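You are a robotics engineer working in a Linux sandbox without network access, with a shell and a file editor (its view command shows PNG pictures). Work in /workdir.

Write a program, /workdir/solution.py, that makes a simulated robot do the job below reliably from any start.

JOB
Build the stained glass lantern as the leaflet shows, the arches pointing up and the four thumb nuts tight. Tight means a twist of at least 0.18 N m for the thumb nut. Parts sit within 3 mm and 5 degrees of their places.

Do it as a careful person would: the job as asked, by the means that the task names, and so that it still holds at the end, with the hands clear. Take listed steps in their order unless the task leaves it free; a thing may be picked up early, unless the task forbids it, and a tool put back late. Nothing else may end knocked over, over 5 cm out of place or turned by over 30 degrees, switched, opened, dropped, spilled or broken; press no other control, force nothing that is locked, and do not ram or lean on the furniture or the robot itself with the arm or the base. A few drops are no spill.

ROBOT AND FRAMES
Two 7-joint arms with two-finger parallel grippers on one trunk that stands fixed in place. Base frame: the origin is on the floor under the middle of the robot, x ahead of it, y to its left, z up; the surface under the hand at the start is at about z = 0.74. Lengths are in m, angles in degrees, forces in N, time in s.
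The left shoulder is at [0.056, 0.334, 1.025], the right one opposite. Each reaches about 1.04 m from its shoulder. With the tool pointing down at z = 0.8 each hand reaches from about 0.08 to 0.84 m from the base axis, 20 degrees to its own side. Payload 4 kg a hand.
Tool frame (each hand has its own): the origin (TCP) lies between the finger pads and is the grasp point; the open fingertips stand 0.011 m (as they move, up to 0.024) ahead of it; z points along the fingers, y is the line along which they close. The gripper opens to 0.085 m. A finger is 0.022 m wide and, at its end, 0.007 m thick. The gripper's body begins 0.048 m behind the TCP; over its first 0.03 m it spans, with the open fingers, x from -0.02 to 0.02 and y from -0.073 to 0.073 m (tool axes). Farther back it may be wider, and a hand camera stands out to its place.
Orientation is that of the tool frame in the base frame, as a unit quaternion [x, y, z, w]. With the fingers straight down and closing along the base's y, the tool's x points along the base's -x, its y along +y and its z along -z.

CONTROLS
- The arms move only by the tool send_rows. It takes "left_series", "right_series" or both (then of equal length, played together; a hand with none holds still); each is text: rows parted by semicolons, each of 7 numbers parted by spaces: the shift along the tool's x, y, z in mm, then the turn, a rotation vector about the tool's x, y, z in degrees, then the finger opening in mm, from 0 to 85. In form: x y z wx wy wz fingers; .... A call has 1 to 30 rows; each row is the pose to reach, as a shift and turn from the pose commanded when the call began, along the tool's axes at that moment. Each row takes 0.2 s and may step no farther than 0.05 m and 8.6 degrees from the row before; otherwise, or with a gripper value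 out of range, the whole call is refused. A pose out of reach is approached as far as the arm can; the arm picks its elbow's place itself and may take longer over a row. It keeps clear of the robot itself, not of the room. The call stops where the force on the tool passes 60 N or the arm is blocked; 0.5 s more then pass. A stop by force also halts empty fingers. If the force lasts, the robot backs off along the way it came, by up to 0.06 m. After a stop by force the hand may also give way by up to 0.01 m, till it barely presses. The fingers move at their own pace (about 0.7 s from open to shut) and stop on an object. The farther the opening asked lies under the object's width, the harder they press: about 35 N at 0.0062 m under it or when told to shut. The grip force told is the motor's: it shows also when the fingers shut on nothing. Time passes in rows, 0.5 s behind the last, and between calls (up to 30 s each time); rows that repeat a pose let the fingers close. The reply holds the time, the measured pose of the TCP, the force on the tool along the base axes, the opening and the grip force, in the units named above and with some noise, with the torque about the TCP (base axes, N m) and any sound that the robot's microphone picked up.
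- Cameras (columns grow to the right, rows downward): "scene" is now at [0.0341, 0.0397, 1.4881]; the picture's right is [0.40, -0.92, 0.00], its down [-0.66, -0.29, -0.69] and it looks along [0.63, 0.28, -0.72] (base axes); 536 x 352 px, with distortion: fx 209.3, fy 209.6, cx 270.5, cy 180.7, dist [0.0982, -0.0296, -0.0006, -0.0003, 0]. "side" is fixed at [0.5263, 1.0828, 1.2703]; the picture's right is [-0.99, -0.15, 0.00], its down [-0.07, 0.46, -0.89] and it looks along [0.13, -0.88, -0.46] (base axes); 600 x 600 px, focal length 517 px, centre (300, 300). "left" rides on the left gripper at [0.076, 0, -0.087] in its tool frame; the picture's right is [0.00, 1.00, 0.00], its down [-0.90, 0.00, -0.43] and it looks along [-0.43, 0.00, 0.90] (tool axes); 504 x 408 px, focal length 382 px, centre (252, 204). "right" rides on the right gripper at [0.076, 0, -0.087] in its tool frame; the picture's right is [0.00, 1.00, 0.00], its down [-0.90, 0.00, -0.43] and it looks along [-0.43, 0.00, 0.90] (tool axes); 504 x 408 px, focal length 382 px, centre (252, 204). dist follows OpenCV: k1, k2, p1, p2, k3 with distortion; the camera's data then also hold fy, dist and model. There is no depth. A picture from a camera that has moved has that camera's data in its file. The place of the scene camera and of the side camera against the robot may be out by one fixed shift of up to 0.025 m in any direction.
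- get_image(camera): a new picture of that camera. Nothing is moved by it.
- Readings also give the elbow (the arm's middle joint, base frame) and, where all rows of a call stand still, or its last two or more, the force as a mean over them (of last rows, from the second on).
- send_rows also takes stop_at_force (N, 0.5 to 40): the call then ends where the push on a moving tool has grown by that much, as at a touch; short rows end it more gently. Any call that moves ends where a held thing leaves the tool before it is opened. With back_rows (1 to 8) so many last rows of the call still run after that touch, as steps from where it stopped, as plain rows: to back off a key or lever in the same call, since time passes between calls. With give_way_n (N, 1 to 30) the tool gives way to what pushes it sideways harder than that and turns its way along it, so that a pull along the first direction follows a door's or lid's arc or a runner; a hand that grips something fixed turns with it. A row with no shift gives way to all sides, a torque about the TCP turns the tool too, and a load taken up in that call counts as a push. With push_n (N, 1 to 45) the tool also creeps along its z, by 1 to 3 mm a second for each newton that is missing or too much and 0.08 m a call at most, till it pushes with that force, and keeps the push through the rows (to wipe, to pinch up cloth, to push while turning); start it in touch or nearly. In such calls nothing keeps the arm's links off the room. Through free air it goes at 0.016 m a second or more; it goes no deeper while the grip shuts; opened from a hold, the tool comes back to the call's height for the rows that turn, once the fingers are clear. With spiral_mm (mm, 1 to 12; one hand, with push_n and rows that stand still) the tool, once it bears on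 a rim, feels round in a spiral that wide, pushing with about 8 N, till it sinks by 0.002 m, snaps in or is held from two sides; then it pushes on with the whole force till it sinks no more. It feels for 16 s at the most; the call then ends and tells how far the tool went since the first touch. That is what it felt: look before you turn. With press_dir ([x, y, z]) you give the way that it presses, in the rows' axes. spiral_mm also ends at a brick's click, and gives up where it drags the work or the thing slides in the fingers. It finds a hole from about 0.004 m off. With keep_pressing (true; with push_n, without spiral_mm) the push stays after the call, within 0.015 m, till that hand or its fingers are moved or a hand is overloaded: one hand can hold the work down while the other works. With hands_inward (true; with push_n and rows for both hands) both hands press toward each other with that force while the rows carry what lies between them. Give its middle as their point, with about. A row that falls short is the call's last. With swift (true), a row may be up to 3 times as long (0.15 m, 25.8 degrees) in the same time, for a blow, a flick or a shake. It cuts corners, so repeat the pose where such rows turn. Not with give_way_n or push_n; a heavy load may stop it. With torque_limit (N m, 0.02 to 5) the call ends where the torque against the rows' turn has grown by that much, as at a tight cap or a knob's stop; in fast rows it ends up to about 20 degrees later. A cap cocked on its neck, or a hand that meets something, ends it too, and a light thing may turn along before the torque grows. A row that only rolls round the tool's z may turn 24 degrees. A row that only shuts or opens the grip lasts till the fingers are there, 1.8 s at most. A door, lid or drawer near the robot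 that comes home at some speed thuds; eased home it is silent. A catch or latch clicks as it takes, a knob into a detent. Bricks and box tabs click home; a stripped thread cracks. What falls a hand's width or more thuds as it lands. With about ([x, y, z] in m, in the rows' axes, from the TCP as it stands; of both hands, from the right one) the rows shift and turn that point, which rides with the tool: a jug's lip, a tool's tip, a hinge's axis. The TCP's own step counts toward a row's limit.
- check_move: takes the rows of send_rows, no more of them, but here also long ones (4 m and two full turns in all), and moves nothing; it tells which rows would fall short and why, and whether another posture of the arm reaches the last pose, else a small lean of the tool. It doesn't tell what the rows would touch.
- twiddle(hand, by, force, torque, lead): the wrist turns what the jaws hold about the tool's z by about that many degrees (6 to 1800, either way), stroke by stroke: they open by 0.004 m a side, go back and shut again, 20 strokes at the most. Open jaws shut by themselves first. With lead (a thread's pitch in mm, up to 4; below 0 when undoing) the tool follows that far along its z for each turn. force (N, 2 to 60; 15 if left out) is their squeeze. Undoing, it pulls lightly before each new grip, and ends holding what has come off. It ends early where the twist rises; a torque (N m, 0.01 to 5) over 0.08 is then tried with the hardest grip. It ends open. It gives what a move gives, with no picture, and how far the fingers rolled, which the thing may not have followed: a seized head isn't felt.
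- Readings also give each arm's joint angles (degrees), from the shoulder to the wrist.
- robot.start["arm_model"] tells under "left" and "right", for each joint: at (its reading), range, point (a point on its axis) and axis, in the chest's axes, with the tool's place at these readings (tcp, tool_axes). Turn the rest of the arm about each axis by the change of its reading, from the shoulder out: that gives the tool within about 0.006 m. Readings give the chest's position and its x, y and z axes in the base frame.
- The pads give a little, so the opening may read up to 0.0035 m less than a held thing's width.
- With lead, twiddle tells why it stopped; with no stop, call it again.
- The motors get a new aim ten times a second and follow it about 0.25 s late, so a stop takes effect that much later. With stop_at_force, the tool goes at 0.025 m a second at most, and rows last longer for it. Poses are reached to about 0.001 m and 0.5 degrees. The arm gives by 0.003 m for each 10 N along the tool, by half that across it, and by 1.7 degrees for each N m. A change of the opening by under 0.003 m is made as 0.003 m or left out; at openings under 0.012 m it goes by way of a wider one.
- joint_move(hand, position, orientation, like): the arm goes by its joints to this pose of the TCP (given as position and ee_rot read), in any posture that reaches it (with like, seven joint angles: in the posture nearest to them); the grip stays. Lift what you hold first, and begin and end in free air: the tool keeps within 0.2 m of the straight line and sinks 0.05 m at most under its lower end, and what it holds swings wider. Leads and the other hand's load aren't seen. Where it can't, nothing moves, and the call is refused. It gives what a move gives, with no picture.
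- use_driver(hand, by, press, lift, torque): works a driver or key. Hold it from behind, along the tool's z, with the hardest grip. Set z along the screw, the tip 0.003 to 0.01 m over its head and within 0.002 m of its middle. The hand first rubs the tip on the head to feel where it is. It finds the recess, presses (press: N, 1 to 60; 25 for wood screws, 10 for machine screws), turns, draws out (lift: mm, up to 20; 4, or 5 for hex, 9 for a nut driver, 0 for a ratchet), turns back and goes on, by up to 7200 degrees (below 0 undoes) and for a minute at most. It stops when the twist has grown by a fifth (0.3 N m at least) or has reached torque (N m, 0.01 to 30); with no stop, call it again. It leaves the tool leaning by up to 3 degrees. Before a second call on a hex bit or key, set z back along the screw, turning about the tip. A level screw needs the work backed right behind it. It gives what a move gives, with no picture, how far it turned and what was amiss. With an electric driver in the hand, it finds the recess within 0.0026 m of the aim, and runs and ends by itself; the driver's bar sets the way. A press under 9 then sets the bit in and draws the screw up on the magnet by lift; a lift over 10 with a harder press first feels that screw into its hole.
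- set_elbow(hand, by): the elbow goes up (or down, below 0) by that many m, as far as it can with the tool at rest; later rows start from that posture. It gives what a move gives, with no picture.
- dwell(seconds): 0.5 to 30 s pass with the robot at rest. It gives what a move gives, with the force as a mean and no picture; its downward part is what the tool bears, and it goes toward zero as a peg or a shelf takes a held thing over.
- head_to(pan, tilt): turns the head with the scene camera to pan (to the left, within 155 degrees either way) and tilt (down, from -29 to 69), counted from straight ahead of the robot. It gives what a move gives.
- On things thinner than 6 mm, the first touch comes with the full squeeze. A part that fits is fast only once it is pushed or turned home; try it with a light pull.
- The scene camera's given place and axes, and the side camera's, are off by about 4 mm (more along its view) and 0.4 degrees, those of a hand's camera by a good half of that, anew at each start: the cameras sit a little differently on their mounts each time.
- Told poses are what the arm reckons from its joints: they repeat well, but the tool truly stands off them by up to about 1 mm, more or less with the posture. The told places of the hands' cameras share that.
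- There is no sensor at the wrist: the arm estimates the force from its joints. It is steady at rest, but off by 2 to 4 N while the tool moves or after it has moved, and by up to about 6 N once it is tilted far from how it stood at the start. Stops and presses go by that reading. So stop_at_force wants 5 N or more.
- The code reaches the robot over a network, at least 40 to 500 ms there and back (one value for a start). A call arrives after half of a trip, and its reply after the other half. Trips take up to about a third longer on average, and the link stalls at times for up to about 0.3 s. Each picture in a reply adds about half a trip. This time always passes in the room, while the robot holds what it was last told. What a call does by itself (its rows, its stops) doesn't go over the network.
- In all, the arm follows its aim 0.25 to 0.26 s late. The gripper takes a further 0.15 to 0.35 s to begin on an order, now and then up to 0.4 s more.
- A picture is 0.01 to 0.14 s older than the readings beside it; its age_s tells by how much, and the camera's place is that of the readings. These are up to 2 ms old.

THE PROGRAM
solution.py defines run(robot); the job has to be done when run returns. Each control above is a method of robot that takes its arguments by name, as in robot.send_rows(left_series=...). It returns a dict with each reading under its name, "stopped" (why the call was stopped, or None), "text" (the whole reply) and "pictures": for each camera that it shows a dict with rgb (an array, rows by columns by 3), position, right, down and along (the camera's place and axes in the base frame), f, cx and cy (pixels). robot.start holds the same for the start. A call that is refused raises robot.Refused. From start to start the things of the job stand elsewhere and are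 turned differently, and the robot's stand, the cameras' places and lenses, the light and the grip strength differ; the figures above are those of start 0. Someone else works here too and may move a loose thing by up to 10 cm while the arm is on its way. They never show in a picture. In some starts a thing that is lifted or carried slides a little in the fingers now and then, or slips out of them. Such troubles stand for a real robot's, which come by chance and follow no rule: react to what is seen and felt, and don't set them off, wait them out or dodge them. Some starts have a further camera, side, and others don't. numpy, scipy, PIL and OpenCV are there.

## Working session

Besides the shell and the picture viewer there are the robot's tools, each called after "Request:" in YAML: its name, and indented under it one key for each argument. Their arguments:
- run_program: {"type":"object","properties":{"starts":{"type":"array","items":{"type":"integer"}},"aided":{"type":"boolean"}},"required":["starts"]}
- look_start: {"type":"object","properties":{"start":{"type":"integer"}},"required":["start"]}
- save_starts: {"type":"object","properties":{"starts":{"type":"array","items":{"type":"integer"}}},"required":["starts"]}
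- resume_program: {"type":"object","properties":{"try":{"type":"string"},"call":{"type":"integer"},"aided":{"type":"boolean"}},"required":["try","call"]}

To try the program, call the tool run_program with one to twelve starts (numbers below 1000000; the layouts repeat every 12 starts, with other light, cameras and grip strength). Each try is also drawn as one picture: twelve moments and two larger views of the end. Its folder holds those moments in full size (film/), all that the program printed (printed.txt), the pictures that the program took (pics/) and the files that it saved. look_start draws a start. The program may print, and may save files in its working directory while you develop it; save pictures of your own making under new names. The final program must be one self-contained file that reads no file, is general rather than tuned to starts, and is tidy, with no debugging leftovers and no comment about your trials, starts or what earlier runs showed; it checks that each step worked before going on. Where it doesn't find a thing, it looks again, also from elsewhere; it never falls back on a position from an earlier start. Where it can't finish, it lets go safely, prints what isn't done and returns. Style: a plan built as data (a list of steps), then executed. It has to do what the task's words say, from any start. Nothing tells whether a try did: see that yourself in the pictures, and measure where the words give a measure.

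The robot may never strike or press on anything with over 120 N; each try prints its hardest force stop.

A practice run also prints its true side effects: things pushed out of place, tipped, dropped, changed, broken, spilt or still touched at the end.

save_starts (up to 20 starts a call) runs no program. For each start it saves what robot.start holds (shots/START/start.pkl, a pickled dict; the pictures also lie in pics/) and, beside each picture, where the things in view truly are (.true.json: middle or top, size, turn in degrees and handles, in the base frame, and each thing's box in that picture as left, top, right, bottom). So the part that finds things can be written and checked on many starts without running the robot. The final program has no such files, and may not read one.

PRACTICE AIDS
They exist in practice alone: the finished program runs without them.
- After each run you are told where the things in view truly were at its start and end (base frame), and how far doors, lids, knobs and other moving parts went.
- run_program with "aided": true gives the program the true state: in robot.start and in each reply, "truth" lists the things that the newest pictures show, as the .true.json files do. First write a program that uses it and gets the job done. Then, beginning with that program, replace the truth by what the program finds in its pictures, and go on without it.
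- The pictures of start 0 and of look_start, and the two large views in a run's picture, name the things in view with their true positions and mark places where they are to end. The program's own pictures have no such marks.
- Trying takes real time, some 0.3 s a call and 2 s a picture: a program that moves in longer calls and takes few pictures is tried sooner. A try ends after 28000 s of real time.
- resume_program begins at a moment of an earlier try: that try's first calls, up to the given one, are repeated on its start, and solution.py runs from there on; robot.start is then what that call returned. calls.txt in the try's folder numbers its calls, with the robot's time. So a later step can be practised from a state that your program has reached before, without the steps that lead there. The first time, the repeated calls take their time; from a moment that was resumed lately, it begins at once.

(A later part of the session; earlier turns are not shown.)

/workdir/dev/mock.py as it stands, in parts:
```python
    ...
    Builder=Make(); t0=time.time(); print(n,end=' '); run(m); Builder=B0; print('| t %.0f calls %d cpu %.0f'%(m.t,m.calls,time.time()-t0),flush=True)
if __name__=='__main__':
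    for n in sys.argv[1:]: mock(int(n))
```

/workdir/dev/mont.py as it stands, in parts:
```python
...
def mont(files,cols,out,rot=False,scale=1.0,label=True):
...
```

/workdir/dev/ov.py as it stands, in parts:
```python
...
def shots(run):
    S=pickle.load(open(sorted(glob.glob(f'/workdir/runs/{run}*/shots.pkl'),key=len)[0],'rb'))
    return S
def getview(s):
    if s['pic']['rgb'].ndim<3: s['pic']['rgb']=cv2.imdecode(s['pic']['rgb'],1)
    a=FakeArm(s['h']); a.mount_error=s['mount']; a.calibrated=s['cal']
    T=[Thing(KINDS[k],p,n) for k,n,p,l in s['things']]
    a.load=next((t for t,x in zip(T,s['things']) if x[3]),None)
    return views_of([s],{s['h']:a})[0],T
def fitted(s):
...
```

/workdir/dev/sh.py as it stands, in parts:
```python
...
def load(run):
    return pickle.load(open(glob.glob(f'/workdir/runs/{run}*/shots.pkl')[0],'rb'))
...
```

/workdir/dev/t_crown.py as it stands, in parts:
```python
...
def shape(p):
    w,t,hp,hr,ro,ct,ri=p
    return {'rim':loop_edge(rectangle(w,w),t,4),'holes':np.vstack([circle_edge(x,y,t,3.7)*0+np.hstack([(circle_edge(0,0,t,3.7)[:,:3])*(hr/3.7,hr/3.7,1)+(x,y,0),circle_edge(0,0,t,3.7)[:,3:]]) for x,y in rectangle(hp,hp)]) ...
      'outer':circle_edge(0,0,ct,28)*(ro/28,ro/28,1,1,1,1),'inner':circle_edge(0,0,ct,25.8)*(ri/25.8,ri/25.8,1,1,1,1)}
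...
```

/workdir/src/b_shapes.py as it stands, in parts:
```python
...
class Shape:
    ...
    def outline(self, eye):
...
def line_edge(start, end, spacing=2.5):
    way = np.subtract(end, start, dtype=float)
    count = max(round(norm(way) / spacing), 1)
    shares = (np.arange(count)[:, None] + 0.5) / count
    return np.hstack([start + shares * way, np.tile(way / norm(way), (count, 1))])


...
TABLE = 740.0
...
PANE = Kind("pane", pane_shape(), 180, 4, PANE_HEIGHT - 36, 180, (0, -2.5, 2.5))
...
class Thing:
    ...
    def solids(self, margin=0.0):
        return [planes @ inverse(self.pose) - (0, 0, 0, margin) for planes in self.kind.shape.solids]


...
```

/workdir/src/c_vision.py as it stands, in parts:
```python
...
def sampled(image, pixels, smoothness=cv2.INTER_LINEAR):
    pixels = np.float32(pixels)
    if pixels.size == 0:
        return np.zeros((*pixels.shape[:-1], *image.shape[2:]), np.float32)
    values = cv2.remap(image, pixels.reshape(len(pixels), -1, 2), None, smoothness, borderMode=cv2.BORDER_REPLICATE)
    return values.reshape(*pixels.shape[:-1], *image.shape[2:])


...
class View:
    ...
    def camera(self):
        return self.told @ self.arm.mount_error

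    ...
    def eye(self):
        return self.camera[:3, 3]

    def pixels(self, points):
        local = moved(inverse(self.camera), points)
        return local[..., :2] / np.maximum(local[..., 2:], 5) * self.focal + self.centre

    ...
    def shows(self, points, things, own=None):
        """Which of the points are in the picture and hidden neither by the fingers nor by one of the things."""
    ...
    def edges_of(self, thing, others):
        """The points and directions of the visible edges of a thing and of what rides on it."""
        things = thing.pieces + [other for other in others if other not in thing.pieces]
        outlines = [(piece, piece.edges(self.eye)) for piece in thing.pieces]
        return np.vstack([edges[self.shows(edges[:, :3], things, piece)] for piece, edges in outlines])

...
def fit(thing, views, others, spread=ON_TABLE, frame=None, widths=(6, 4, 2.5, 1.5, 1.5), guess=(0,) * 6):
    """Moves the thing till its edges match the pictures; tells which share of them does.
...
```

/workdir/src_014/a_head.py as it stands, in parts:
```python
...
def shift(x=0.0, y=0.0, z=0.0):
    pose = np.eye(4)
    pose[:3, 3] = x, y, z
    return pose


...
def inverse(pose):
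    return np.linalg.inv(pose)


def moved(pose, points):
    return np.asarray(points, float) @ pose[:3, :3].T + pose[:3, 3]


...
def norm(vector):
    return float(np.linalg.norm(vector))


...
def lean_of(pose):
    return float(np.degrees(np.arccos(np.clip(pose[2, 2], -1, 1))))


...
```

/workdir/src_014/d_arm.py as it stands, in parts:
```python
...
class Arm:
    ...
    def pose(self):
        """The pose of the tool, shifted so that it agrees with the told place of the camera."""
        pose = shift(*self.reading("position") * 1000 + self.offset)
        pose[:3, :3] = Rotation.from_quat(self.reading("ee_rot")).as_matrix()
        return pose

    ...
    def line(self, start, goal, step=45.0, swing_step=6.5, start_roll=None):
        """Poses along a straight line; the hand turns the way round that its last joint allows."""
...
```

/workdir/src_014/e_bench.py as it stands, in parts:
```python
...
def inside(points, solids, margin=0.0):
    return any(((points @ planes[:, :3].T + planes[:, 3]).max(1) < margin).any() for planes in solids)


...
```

View /workdir/v/m.png

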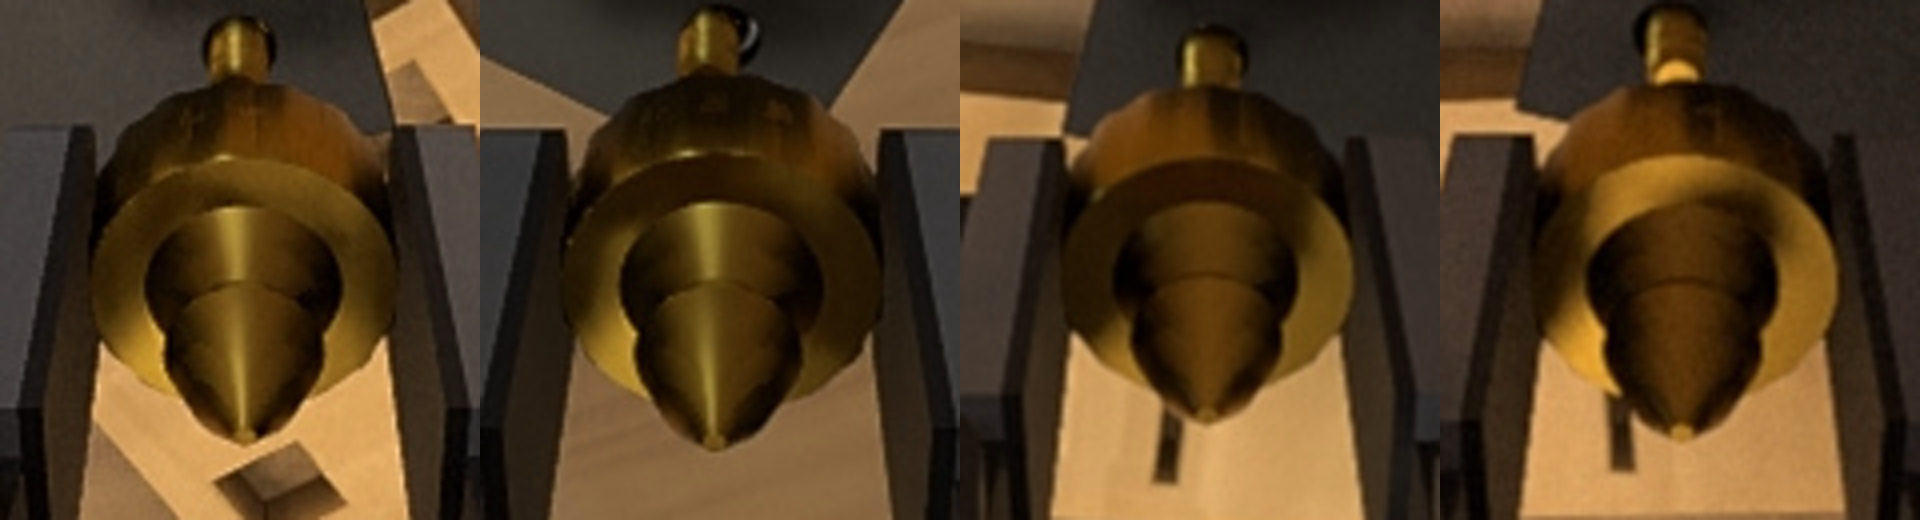

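```bash
cd /workdir && cat > dev/dr.py <<'EOF'
exec(open('/workdir/dev/ov.py').read().split("if __na"+"me__")[0])
def drops(n,batch='015'):
    d=f'/workdir/runs/{batch}_start{n}'; S=pickle.load(open(d+'/shots.pkl','rb')); D=pickle.load(open(d+'/drops.pkl','rb')); return S,D
EOF
python3 - <<'EOF'
exec(open('/workdir/dev/dr.py').read())
ims=[]
for n,k in ((0,1),(0,3),(1,4),(2,1),(3,1),(4,1),(10,8),(11,1),(9,1),(1,6),(2,7),(10,0)):
    S,D=drops(n); v,T=getview(S[D[k]['views'][2]]); im=(255*(v.rgb[:,:,::-1]/255)**.8).astype(np.uint8)[:330].copy()
    cv2.putText(im,f"{n}.{k} {D[k]['name']}",(3,14),0,0.5,(0,255,255),1); ims.append(im)
mont(ims,3,'/workdir/v/m.png')
EOF
```

```text
(no output)
```

View /workdir/v/m.png

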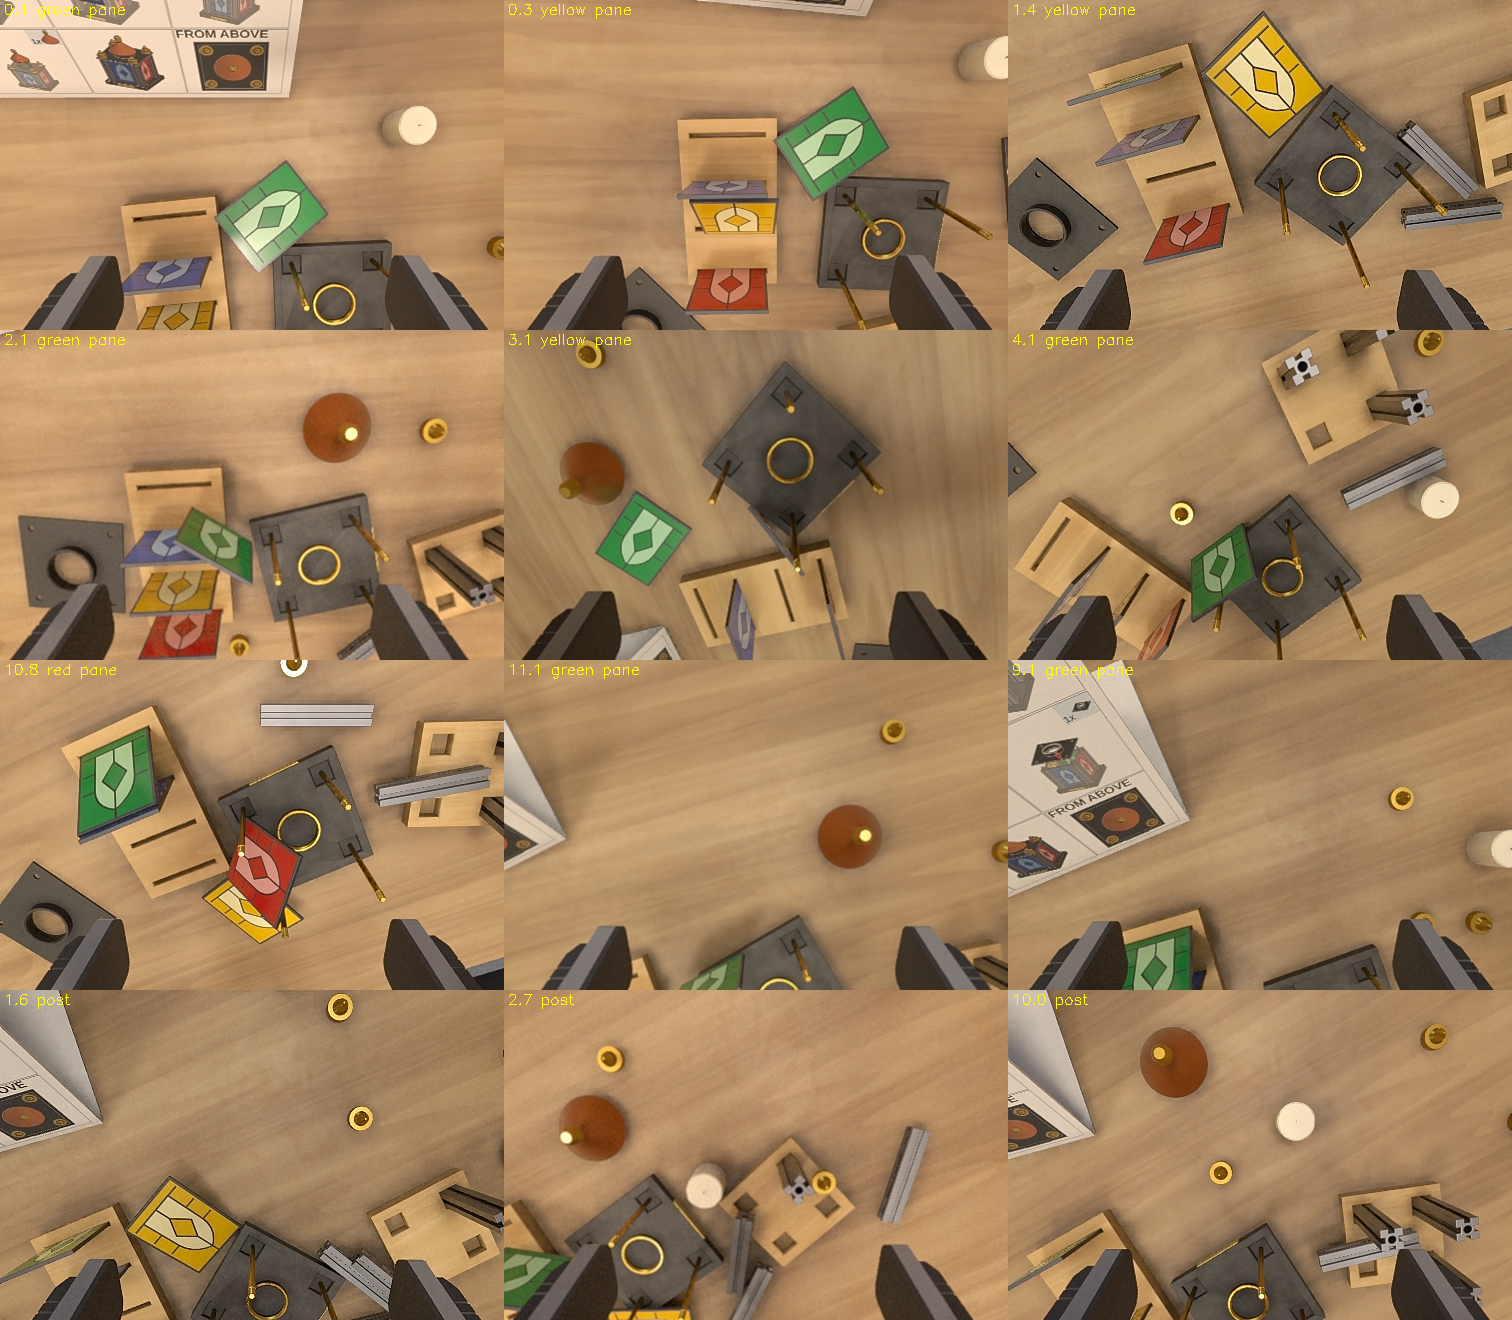

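```bash
cd /workdir && python3 - <<'EOF'
exec(open('/workdir/dev/dr.py').read())
ims=[]
for run in ('014_start57','014_start58'):
  S=shots(run); best={}
  for i,s in enumerate(S[:140]):
    if not any('pane' in f[0] for f in s['fits']) and i>25: continue
    v,T,out=fitted(s)
    for p in T:
        if p.kind is PANE and p is not v.load and p.name!='pane':
            e=moved(inverse(p.pose),v.eye); g=np.array([(x,2.1*np.sign(e[1]),z) for x in range(-36,37,6) for z in range(18,104,6)],float)
            q=v.shows(moved(p.pose,g),T,p).mean()*abs(e[1])/norm(e-(0,0,52))**2
            if q>best.get(p.name,(0,))[0]: best[p.name]=(q,v,p.pose.copy(),np.sign(e[1]))
  for k,(q,v,P,sg) in best.items():
    X,Z=np.meshgrid(np.arange(-42,42,.2),np.arange(108,-4,-.2)); pts=moved(P,np.stack([X,0*X+2*sg,Z],-1))
    im=sampled(v.rgb,v.pixels(pts),cv2.INTER_CUBIC).clip(0,255)[:,:,::-1].astype(np.uint8).copy()
    for z in range(0,105,10): cv2.line(im,(0,(108-z)*5),(12,(108-z)*5),(0,255,255)); cv2.putText(im,str(z),(14,(108-z)*5+4),0,.4,(0,255,255))
    for x in range(-40,41,10): cv2.line(im,((x+42)*5,548),((x+42)*5,560),(0,255,255))
    ims.append(im)
mont(ims,4,'/workdir/v/m.png')
EOF
```

```text
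(no output)
```

View /workdir/v/m.png

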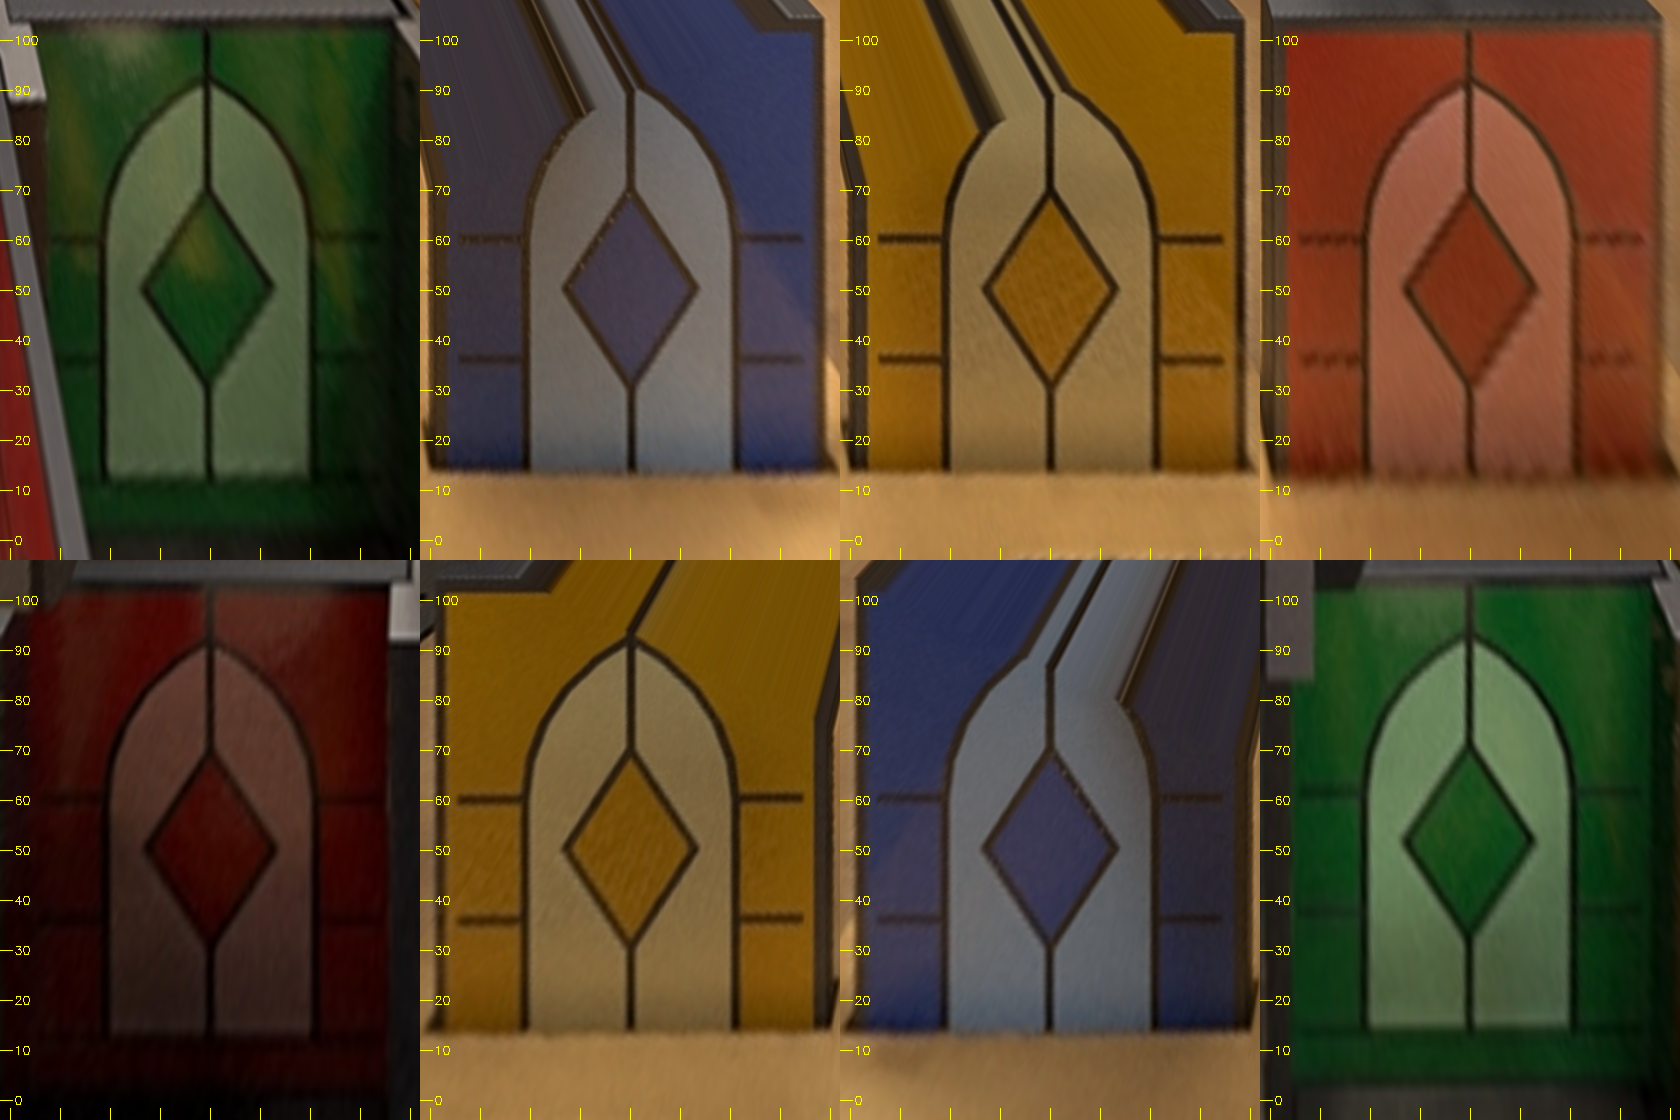

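```bash
cd /workdir && cat > dev/p_search.py <<'EOF'
exec(open('/workdir/dev/dr.py').read())
from scipy.spatial import cKDTree
def unit(v): return v/(np.linalg.norm(v,axis=-1,keepdims=True)+1e-9)
def pane_marks():
    arch=[(0,13),(21,13),(21,62),(19.5,71),(16,79),(9,87),(0,92)]; diamond=[(0,13),(0,30.5),(13,50.5),(0,70.5),(0,101)]
    return np.vstack([line_edge((s*a[0],0,a[1]),(s*b[0],0,b[1])) for s in(-1,1) for l in(arch,diamond) for a,b in zip(l,l[1:])])
MARKS={PANE:pane_marks()}
def edge_planes(view,things):
    tones=np.uint8(np.clip(50*np.log2(view.light/view.table_colour+0.15)+150,0,255))
    known=np.zeros(tones.shape[:2],np.uint8)
    for thing in things:
        c,r=np.int32(view.pixels(view.edges_of(Thing(thing.kind,thing.pose) if False else thing,things)[:,:3])+.5).T
        known[r,c]=1
    edges=(cv2.Canny(tones,CAN,2*CAN)>0)&view.open&(cv2.dilate(known,np.ones((5,5)))==0)
    slope=cv2.Sobel(tones,cv2.CV_32F,1,0)+1j*cv2.Sobel(tones,cv2.CV_32F,0,1)
    spread=(slope**2).sum(2)*edges
    across=np.exp(0.5j*np.angle(cv2.GaussianBlur(spread.real,(0,0),1)+1j*cv2.GaussianBlur(spread.imag,(0,0),1)))
    rows,cols=np.indices(edges.shape)
    rays=np.dstack([(cols-view.centre[0])/view.focal,(rows-view.centre[1])/view.focal,np.ones(edges.shape)])@view.camera[:3,:3].T
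    normals=unit(np.cross(rays,np.dstack([-across.imag,across.real,0*across.real])@view.camera[:3,:3].T))
    near=np.exp(-(cv2.distanceTransform(np.uint8(~edges),cv2.DIST_L2,5)/NEAR)**2)
    return rays[edges],normals[edges],np.float32(normals*np.sqrt(near)[...,None])
CAN=25;NEAR=1.8;VOT=1.5
def edge_cloud(views,things):
    planes=[edge_planes(v,things) for v in views]; cloud=[]
    heights=np.arange(TABLE,TABLE+200,2.0)
    for view,(rays,normals,_) in zip(views,planes):
        rays,normals=rays[::2],normals[::2]
        points=view.eye+rays[:,None]*((heights-view.eye[2])/rays[:,2:])[...,None]
        a=unit(rays); b=np.cross(a,normals); aa=ab=bb=votes=0
        for other,(_,_,field) in zip(views,planes):
            if other is view: continue
            n=cv2.remap(field,np.float32(other.pixels(points)),None,cv2.INTER_NEAREST)
            na,nb=np.einsum('ijk,ik->ij',n,a),np.einsum('ijk,ik->ij',n,b)
            aa,ab,bb,votes=aa+na*na,ab+na*nb,bb+nb*nb,votes+(n*n).sum(2)
        aa=aa+0.02
        score=votes-12*((aa+bb)/2-np.hypot((aa-bb)/2,ab))
        i,j=np.arange(len(rays)),score.argmax(1)
        angle=0.5*np.arctan2(2*ab[i,j],(aa-bb)[i,j])
        cloud.append(np.hstack([points[i,j],b*np.cos(angle)[:,None]-a*np.sin(angle)[:,None]])[score[i,j]>VOT])
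    cloud=np.vstack(cloud)
    for thing in things:
        for pl in thing.solids(2.5): cloud=cloud[(cloud[:,:3]@pl[:,:3].T+pl[:,3]).max(1)>0]
    return cloud
if __name__=='__main__':
    ims=[]
    for n,k in ((0,1),(2,1),(4,1),(10,0),(3,2),(0,4)):
        S,D=drops(n); d=D[k]; VT=[getview(S[i]) for i in d['views']]; V=[v for v,_ in VT]; T=VT[-1][1]
        t0=time.time(); C=edge_cloud(V,T); print(n,k,d['name'],len(C),time.time()-t0)
        im=np.zeros((500,500,3),np.uint8); c=d['pose'][:2,3]
        for p in C:
            u=(250-(p[1]-c[1])*1.1,250-(p[0]-c[0])*1.1); col=cv2.applyColorMap(np.uint8([[min(255,(p[2]-TABLE)*2+30)]]),cv2.COLORMAP_TURBO)[0,0].tolist()
            cv2.line(im,(int(u[0]+p[4]*1.5),int(u[1]+p[3]*1.5)),(int(u[0]-p[4]*1.5),int(u[1]-p[3]*1.5)),col)
        cv2.putText(im,f"{n}.{k} {d['name']}",(3,14),0,0.5,(0,255,255),1); ims.append(im)
    mont(ims,3,'/workdir/v/m.png')
EOF
python3 dev/p_search.py
```

```text
0 1 green pane 12806 1.2116224765777588
2 1 green pane 5218 1.000565528869629
4 1 green pane 5785 0.9535942077636719
10 0 post 4804 0.9767739772796631
3 2 thumb nut 5782 0.7859237194061279
0 4 candle 12578 1.1560842990875244
```

View /workdir/v/m.png

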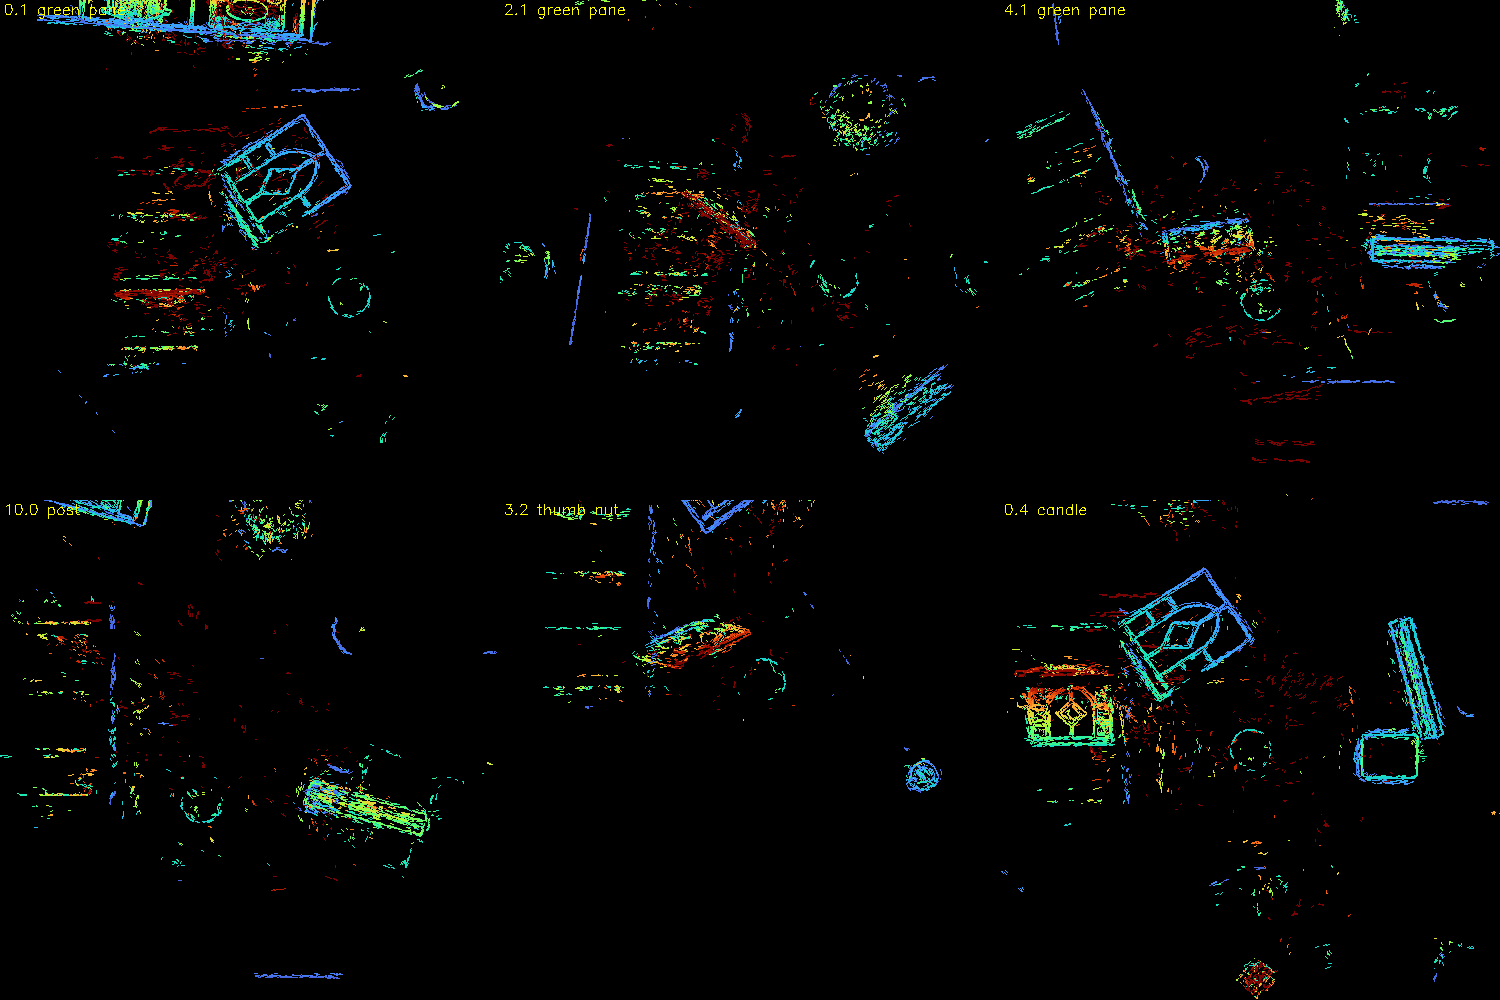

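```bash
cd /workdir && cat > dev/p_search2.py <<'EOF'
exec(open('/workdir/dev/p_search.py').read().split("if __na"+"me__")[0])
def frames(directions,rng):
    second=unit(np.cross(directions,rng.normal(size=directions.shape)))
    return np.stack([directions,second,np.cross(directions,second)],2)
def model_edges(kind):
    return np.vstack([kind.shape.outline(np.array([900.,0,30])),MARKS.get(kind,np.empty((0,6)))])
def likely_poses(kind,cloud,count=12,N=150000):
    rng=np.random.default_rng(0)
    model=rng.permutation(model_edges(kind)); middle=model[:,:3].mean(0); model[:,:3]-=middle
    size=np.linalg.norm(model[:,:3],axis=1).max()
    tree=cKDTree(cloud[:,:3])
    def rate(R,t,n,reach):
        P=np.einsum('nij,kj->nki',R,model[:n,:3])+t[:,None]; W=np.einsum('nij,kj->nki',R,model[:n,3:])
        d,i=tree.query(P,distance_upper_bound=reach)
        return (np.maximum(1-(np.minimum(d,reach)/reach)**2,0)*(cloud[i%len(cloud),3:]*W).sum(2)**4).mean(1)*(P[...,2].min(1)>TABLE-reach)
    a,b=cloud[rng.integers(len(cloud),size=N)],model[rng.integers(len(model),size=N)]
    R=frames(a[:,3:]*rng.choice((-1,1),(N,1)),rng)@frames(b[:,3:],rng).transpose(0,2,1)
    t=a[:,:3]-np.einsum('nij,nj->ni',R,b[:,:3])
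    reach=min(size/8+2,7)
    for n,keep in ((14,8000),(70,400)):
        best=np.argsort(-rate(R,t,n,reach))[:keep]; R,t=R[best],t[best]
    for step in (4,2,1):
        r=min(reach,2+step); s=rate(R,t,100,r)
        for _ in range(10):
            R2=Rotation.from_rotvec(rng.normal(size=t.shape)*step/size*.7).as_matrix()@R; t2=t+rng.normal(size=t.shape)*step*.5
            s2=rate(R2,t2,100,r); g=s2>s; R[g],t[g],s[g]=R2[g],t2[g],s2[g]
    out=[]
    for i in np.argsort(-s):
        if all(norm(t[i]-t[j])>reach or R[i,:,2]@R[j,:,2]<.9 or (kind.period and np.abs(R[i,:,0]@R[j,:,:2 if kind.period==90 else 1]).max()<.96) for j in out): out.append(i)
    res=[]
    for i in out[:count]:
        p=shift(*t[i]-R[i]@middle); p[:3,:3]=R[i]; res.append((s[i],p))
    def rate1(p): return rate(p[None,:3,:3],moved(p,middle)[None],300,3)[0]
    return res,rate1
def centre(t): p=moved(inverse(t.pose),t.points()); return moved(t.pose,(p.min(0)+p.max(0))/2)
def search(thing,V,T,place):
    C=edge_cloud(V,T); C=C[(np.linalg.norm(C[:,:2]-place,axis=1)<230)&(C[:,0]<XMAX)]
    res,rate=likely_poses(thing.kind,C); out=[]
    for s,p in res:
        thing.pose=p; sup=fit(thing,V,T,(4,4,4,8,8,8),shift(*centre(thing)),(4,2.5,1.5,1.5))
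        P=thing.points(); clash=P[:,2].min()<TABLE-3 or inside(P,[pl for o in T for pl in o.solids()],-3)
        out.append((sup*rate(thing.pose)*(not clash),sup,s,rate(thing.pose),thing.pose))
    out.sort(key=lambda o:-o[0]); thing.pose=out[0][-1]
    return out
XMAX=900
if __name__=='__main__':
  for n in map(int,sys.argv[1:]):
    S,D=drops(n); found=[]; ims=[]
    for k,d in enumerate(D):
        VT=[getview(S[i]) for i in d['views']]; V=[v for v,_ in VT]; T=VT[-1][1]+found
        t=Thing(KINDS[d['kind']],d['pose'],d['name']); t0=time.time(); out=search(t,V,T,d['pose'][:2,3]); c=centre(t)
        tr=[x for x in d['truth'] if d['name'] in x['name']]; e=min([norm(np.array(x['centre'])*1000-c) for x in tr],default=-1)
        alt=next((o for o in out if norm(centre(Thing(t.kind,o[-1]))-c)>12),(0,0,0,0))
        print(n,k,'%-11s err %5.1f lean %3.0f low %4.1f dist %3.0f| merit %.2f sup %.2f cloud %.2f | 2nd %.2f %.2f lean %3.0f| far %.2f %.2f | %.0fs'%(d['name'],e,lean_of(t.pose),t.points()[:,2].min()-TABLE,norm(c[:2]-d['pose'][:2,3]),out[0][0],out[0][1],out[0][3],out[1][0],out[1][1],lean_of(out[1][-1]),alt[0],alt[1],time.time()-t0),flush=True)
        if out[0][1]>.4: found.append(t)
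        d['found']=t.pose
    pickle.dump([d['found'] for d in D],open(f'/tmp/found{n}.pkl','wb'))
EOF
(OMP_NUM_THREADS=1 python3 dev/p_search2.py 0 1 2 3 > /tmp/a.txt &  OMP_NUM_THREADS=1 python3 dev/p_search2.py 4 9 10 11 > /tmp/b.txt; wait); cat /tmp/a.txt /tmp/b.txt
```

```text
0 0 post        err  14.9 lean   0 low 20.9 dist 131| merit 0.18 sup 0.68 cloud 0.27 | 2nd 0.17 0.73 lean 180| far 0.00 0.90 | 6s
0 1 green pane  err   0.6 lean 103 low  0.0 dist  69| merit 0.48 sup 0.93 cloud 0.52 | 2nd 0.43 0.86 lean 102| far 0.20 0.63 | 5s
0 2 post        err   0.4 lean  90 low -0.8 dist 105| merit 0.29 sup 0.83 cloud 0.35 | 2nd 0.29 0.82 lean  90| far 0.15 0.55 | 6s
0 3 yellow pane err   0.6 lean  36 low 21.4 dist  41| merit 0.26 sup 0.74 cloud 0.35 | 2nd 0.24 0.74 lean 144| far 0.12 0.53 | 5s
0 4 candle      err   1.3 lean  87 low -0.4 dist 127| merit 0.33 sup 0.77 cloud 0.42 | 2nd 0.33 0.77 lean  93| far 0.00 0.24 | 4s
0 5 post        err   1.4 lean  37 low 12.0 dist 180| merit 0.00 sup 0.91 cloud 0.16 | 2nd 0.00 0.91 lean 143| far 0.00 0.48 | 6s
0 6 red pane    err 110.4 lean  96 low  0.7 dist 156| merit 0.27 sup 0.89 cloud 0.31 | 2nd 0.21 0.88 lean  84| far 0.18 0.64 | 5s
0 7 roof        err   1.3 lean 115 low  0.7 dist 183| merit 0.25 sup 0.62 cloud 0.41 | 2nd 0.12 0.40 lean  65| far 0.12 0.40 | 5s
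0 8 crown plate err   1.7 lean   0 low  0.4 dist  80| merit 0.52 sup 0.91 cloud 0.57 | 2nd 0.51 0.90 lean   0| far 0.06 0.31 | 5s
1 0 post        err   1.8 lean 105 low  1.3 dist  28| merit 0.29 sup 0.88 cloud 0.33 | 2nd 0.25 0.85 lean  75| far 0.15 0.62 | 6s
1 1 green pane  err 139.8 lean  30 low  5.5 dist 198| merit 0.18 sup 0.62 cloud 0.29 | 2nd 0.17 0.54 lean  87| far 0.17 0.54 | 6s
1 2 thumb nut   err   1.5 lean   0 low  1.5 dist  80| merit 0.33 sup 0.89 cloud 0.37 | 2nd 0.31 0.88 lean   1| far 0.00 0.72 | 5s
1 3 post        err   1.5 lean  90 low  0.3 dist  97| merit 0.32 sup 0.87 cloud 0.36 | 2nd 0.31 0.87 lean  90| far 0.20 0.69 | 6s
1 4 yellow pane err   1.6 lean 110 low  0.4 dist 119| merit 0.45 sup 0.95 cloud 0.48 | 2nd 0.40 0.94 lean  70| far 0.13 0.45 | 6s
1 5 thumb nut   err   1.5 lean   0 low  1.4 dist  79| merit 0.30 sup 0.93 cloud 0.32 | 2nd 0.29 0.93 lean   1| far 0.06 0.50 | 5s
1 6 post        err   3.6 lean  89 low -0.4 dist 129| merit 0.00 sup 0.60 cloud 0.16 | 2nd 0.00 0.47 lean  89| far 0.00 0.44 | 6s
1 7 red pane    err 283.6 lean 179 low 24.5 dist 154| merit 0.12 sup 0.47 cloud 0.25 | 2nd 0.11 0.48 lean   2| far 0.10 0.53 | 5s
1 8 thumb nut   err   1.8 lean   1 low  1.6 dist  71| merit 0.30 sup 0.91 cloud 0.33 | 2nd 0.30 0.92 lean   0| far 0.00 0.64 | 4s
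1 9 roof        err   1.5 lean 116 low  1.3 dist  50| merit 0.20 sup 0.66 cloud 0.30 | 2nd 0.18 0.66 lean 116| far 0.05 0.28 | 5s
2 0 post        err   1.1 lean  90 low  0.6 dist  69| merit 0.17 sup 0.63 cloud 0.27 | 2nd 0.17 0.61 lean  90| far 0.06 0.34 | 6s
2 1 green pane  err   1.8 lean   0 low 22.5 dist  40| merit 0.27 sup 0.87 cloud 0.31 | 2nd 0.27 0.87 lean   0| far 0.08 0.48 | 5s
2 2 thumb nut   err   1.2 lean   2 low  0.7 dist  25| merit 0.28 sup 0.91 cloud 0.31 | 2nd 0.28 0.88 lean   4| far 0.00 0.00 | 4s
2 3 post        err   9.3 lean  83 low 12.9 dist  90| merit 0.06 sup 0.38 cloud 0.17 | 2nd 0.06 0.38 lean  81| far 0.00 0.45 | 6s
2 4 yellow pane err   2.9 lean  89 low -2.6 dist  75| merit 0.10 sup 0.59 cloud 0.17 | 2nd 0.07 0.41 lean  89| far 0.07 0.41 | 5s
2 5 thumb nut   err 152.2 lean  75 low  6.7 dist  97| merit 0.05 sup 0.38 cloud 0.14 | 2nd 0.05 0.45 lean 106| far 0.05 0.45 | 5s
2 6 candle      err   2.1 lean 180 low  1.6 dist 114| merit 0.26 sup 0.76 cloud 0.34 | 2nd 0.26 0.76 lean   0| far 0.11 0.34 | 5s
2 7 post        err   2.0 lean  90 low  0.6 dist 177| merit 0.23 sup 0.74 cloud 0.31 | 2nd 0.23 0.76 lean  90| far 0.06 0.40 | 6s
2 8 red pane    err   0.8 lean 100 low  4.3 dist 128| merit 0.29 sup 0.84 cloud 0.35 | 2nd 0.27 0.84 lean  80| far 0.14 0.57 | 5s
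2 9 roof        err   2.7 lean   0 low  0.9 dist 214| merit 0.18 sup 0.85 cloud 0.22 | 2nd 0.07 0.51 lean  13| far 0.04 0.34 | 5s
2 10 crown plate err   1.7 lean   0 low  0.2 dist  86| merit 0.41 sup 0.81 cloud 0.51 | 2nd 0.37 0.80 lean   0| far 0.07 0.30 | 6s
3 0 green pane  err   2.7 lean  91 low  0.2 dist 130| merit 0.58 sup 0.96 cloud 0.61 | 2nd 0.10 0.39 lean  91| far 0.10 0.39 | 5s
3 1 yellow pane err   2.4 lean  24 low  0.5 dist  42| merit 0.23 sup 0.80 cloud 0.29 | 2nd 0.19 0.75 lean  24| far 0.08 0.53 | 5s
3 2 thumb nut   err   1.9 lean 121 low  0.6 dist 156| merit 0.18 sup 0.78 cloud 0.23 | 2nd 0.13 0.53 lean  58| far 0.13 0.53 | 4s
3 3 red pane    err   2.3 lean  90 low  0.3 dist 161| merit 0.54 sup 0.87 cloud 0.62 | 2nd 0.45 0.87 lean  90| far 0.21 0.61 | 5s
3 4 thumb nut   err   3.2 lean 123 low  1.0 dist 185| merit 0.19 sup 0.79 cloud 0.25 | 2nd 0.13 0.49 lean  57| far 0.13 0.49 | 4s
3 5 crown plate err   2.7 lean  15 low  0.9 dist 144| merit 0.42 sup 0.85 cloud 0.50 | 2nd 0.42 0.85 lean  15| far 0.00 0.92 | 6s
4 0 post        err   1.7 lean  90 low  0.4 dist 121| merit 0.29 sup 0.83 cloud 0.36 | 2nd 0.29 0.83 lean  90| far 0.19 0.68 | 6s
4 1 green pane  err   1.6 lean  14 low  0.7 dist  39| merit 0.28 sup 0.87 cloud 0.33 | 2nd 0.28 0.87 lean  14| far 0.10 0.57 | 5s
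4 2 thumb nut   err   1.3 lean   0 low 19.1 dist  85| merit 0.18 sup 0.88 cloud 0.21 | 2nd 0.16 0.89 lean   1| far 0.00 0.00 | 4s
4 3 post        err   2.5 lean  90 low 18.1 dist  32| merit 0.16 sup 0.73 cloud 0.22 | 2nd 0.15 0.84 lean  90| far 0.10 0.50 | 6s
4 4 yellow pane err   1.5 lean  90 low  0.4 dist 112| merit 0.45 sup 0.79 cloud 0.57 | 2nd 0.40 0.79 lean  90| far 0.16 0.62 | 5s
4 5 thumb nut   err   3.3 lean 123 low  2.2 dist 110| merit 0.20 sup 0.86 cloud 0.24 | 2nd 0.14 0.55 lean  56| far 0.14 0.55 | 4s
4 6 candle      err   1.1 lean 180 low  1.8 dist  18| merit 0.32 sup 0.85 cloud 0.38 | 2nd 0.32 0.84 lean   0| far 0.11 0.33 | 4s
4 7 post        err   1.6 lean  90 low 20.9 dist  75| merit 0.17 sup 0.82 cloud 0.21 | 2nd 0.16 0.72 lean  87| far 0.10 0.53 | 6s
4 8 red pane    err  13.6 lean 178 low 19.3 dist  61| merit 0.13 sup 0.57 cloud 0.23 | 2nd 0.12 0.54 lean  90| far 0.12 0.54 | 5s
4 9 thumb nut   err   1.7 lean   2 low  1.5 dist  45| merit 0.24 sup 0.91 cloud 0.26 | 2nd 0.14 0.57 lean 175| far 0.00 0.00 | 4s
4 10 roof        err 288.0 lean  90 low 37.5 dist 212| merit 0.03 sup 0.35 cloud 0.08 | 2nd 0.03 0.34 lean  91| far 0.03 0.34 | 5s
4 11 crown plate err   1.7 lean   3 low  0.3 dist 225| merit 0.28 sup 0.87 cloud 0.32 | 2nd 0.28 0.86 lean   3| far 0.06 0.42 | 5s
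9 0 post        err   2.2 lean  75 low  1.7 dist  68| merit 0.27 sup 0.82 cloud 0.33 | 2nd 0.27 0.83 lean 105| far 0.00 0.00 | 6s
9 1 green pane  err 156.6 lean  92 low  2.3 dist 208| merit 0.13 sup 0.54 cloud 0.24 | 2nd 0.13 0.65 lean 152| far 0.13 0.65 | 5s
9 2 thumb nut   err   1.6 lean   1 low  1.8 dist 128| merit 0.26 sup 0.92 cloud 0.28 | 2nd 0.13 0.58 lean 175| far 0.00 0.00 | 4s
9 3 post        err   2.1 lean  90 low  0.5 dist 127| merit 0.28 sup 0.81 cloud 0.34 | 2nd 0.26 0.81 lean  90| far 0.18 0.65 | 6s
9 4 yellow pane err 104.6 lean 146 low 22.9 dist 111| merit 0.25 sup 0.76 cloud 0.33 | 2nd 0.23 0.72 lean 148| far 0.23 0.72 | 6s
9 5 thumb nut   err   1.4 lean   1 low  1.1 dist  68| merit 0.30 sup 0.92 cloud 0.33 | 2nd 0.17 0.60 lean 173| far 0.08 0.39 | 5s
9 6 candle      err   1.1 lean   0 low  1.6 dist 116| merit 0.31 sup 0.79 cloud 0.39 | 2nd 0.30 0.79 lean 180| far 0.12 0.37 | 5s
9 7 post        err  14.6 lean 180 low 20.6 dist 100| merit 0.16 sup 0.76 cloud 0.21 | 2nd 0.16 0.73 lean   0| far 0.00 0.89 | 6s
9 8 thumb nut   err   1.4 lean   1 low  1.1 dist 215| merit 0.21 sup 0.95 cloud 0.22 | 2nd 0.09 0.58 lean 170| far 0.08 0.39 | 5s
9 9 roof        err   1.8 lean   0 low  1.1 dist  62| merit 0.35 sup 0.96 cloud 0.36 | 2nd 0.34 0.95 lean   0| far 0.03 0.29 | 6s
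10 0 post        err   2.4 lean  90 low 21.3 dist 118| merit 0.18 sup 0.83 cloud 0.22 | 2nd 0.17 0.78 lean  90| far 0.08 0.47 | 6s
10 1 green pane  err   6.2 lean  35 low 23.8 dist 118| merit 0.26 sup 0.84 cloud 0.31 | 2nd 0.25 0.84 lean 145| far 0.08 0.38 | 5s
10 2 thumb nut   err   1.8 lean   1 low  1.4 dist  67| merit 0.33 sup 0.94 cloud 0.35 | 2nd 0.19 0.59 lean 177| far 0.00 0.00 | 4s
10 3 post        err   8.9 lean  12 low 19.4 dist  81| merit 0.22 sup 0.70 cloud 0.31 | 2nd 0.20 0.71 lean 169| far 0.18 0.62 | 6s
10 4 yellow pane err   1.7 lean  90 low  0.6 dist 126| merit 0.44 sup 0.93 cloud 0.47 | 2nd 0.37 0.93 lean  90| far 0.19 0.62 | 5s
10 5 thumb nut   err   3.7 lean 123 low  1.6 dist 109| merit 0.17 sup 0.91 cloud 0.19 | 2nd 0.11 0.55 lean  57| far 0.11 0.55 | 4s
10 6 candle      err   1.6 lean 180 low  2.6 dist 150| merit 0.38 sup 0.87 cloud 0.44 | 2nd 0.38 0.87 lean   0| far 0.13 0.37 | 4s
10 7 post        err   3.3 lean  90 low  2.2 dist 154| merit 0.32 sup 0.84 cloud 0.38 | 2nd 0.29 0.84 lean  90| far 0.17 0.64 | 6s
10 8 red pane    err   2.2 lean  30 low 18.7 dist   9| merit 0.23 sup 0.77 cloud 0.29 | 2nd 0.20 0.81 lean 150| far 0.10 0.48 | 5s
10 9 thumb nut   err   0.9 lean   1 low 19.3 dist 118| merit 0.27 sup 0.95 cloud 0.29 | 2nd 0.27 0.94 lean   0| far 0.00 0.96 | 5s
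10 10 roof        err   1.8 lean 133 low  1.7 dist  95| merit 0.22 sup 0.68 cloud 0.33 | 2nd 0.15 0.56 lean  48| far 0.15 0.56 | 6s
10 11 crown plate err   2.5 lean   0 low 23.2 dist 153| merit 0.36 sup 0.92 cloud 0.39 | 2nd 0.31 0.90 lean   1| far 0.06 0.39 | 6s
11 0 post        err   1.7 lean  76 low  2.5 dist 175| merit 0.17 sup 0.68 cloud 0.25 | 2nd 0.17 0.68 lean  76| far 0.00 0.00 | 6s
11 1 green pane  err   0.7 lean   0 low 18.4 dist  50| merit 0.31 sup 0.81 cloud 0.39 | 2nd 0.30 0.81 lean   0| far 0.11 0.46 | 5s
11 2 thumb nut   err   2.1 lean 127 low  1.6 dist 132| merit 0.15 sup 0.72 cloud 0.20 | 2nd 0.11 0.50 lean  59| far 0.11 0.50 | 4s
11 3 post        err   1.5 lean  75 low  1.0 dist 150| merit 0.23 sup 0.73 cloud 0.31 | 2nd 0.23 0.75 lean 105| far 0.15 0.62 | 5s
11 4 yellow pane err   1.5 lean  75 low  3.4 dist  21| merit 0.19 sup 0.61 cloud 0.31 | 2nd 0.17 0.54 lean 107| far 0.09 0.50 | 5s
11 5 thumb nut   err   1.5 lean   2 low 21.9 dist 136| merit 0.11 sup 0.88 cloud 0.13 | 2nd 0.04 0.33 lean  17| far 0.04 0.33 | 4s
11 6 post        err   3.1 lean  89 low 19.3 dist 208| merit 0.08 sup 0.63 cloud 0.12 | 2nd 0.07 0.67 lean  88| far 0.05 0.51 | 5s
11 7 red pane    err   1.0 lean  90 low  0.8 dist 119| merit 0.37 sup 0.79 cloud 0.47 | 2nd 0.30 0.79 lean  90| far 0.13 0.48 | 5s
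11 8 thumb nut   err 216.9 lean 167 low  7.1 dist 159| merit 0.06 sup 0.41 cloud 0.16 | 2nd 0.04 0.31 lean 166| far 0.03 0.26 | 4s
11 9 roof        err   1.4 lean   0 low  0.7 dist 162| merit 0.23 sup 0.88 cloud 0.27 | 2nd 0.18 0.68 lean   5| far 0.05 0.41 | 5s
11 10 crown plate err   1.4 lean   0 low -0.0 dist 121| merit 0.39 sup 0.78 cloud 0.50 | 2nd 0.37 0.78 lean   0| far 0.05 0.31 | 5s
```

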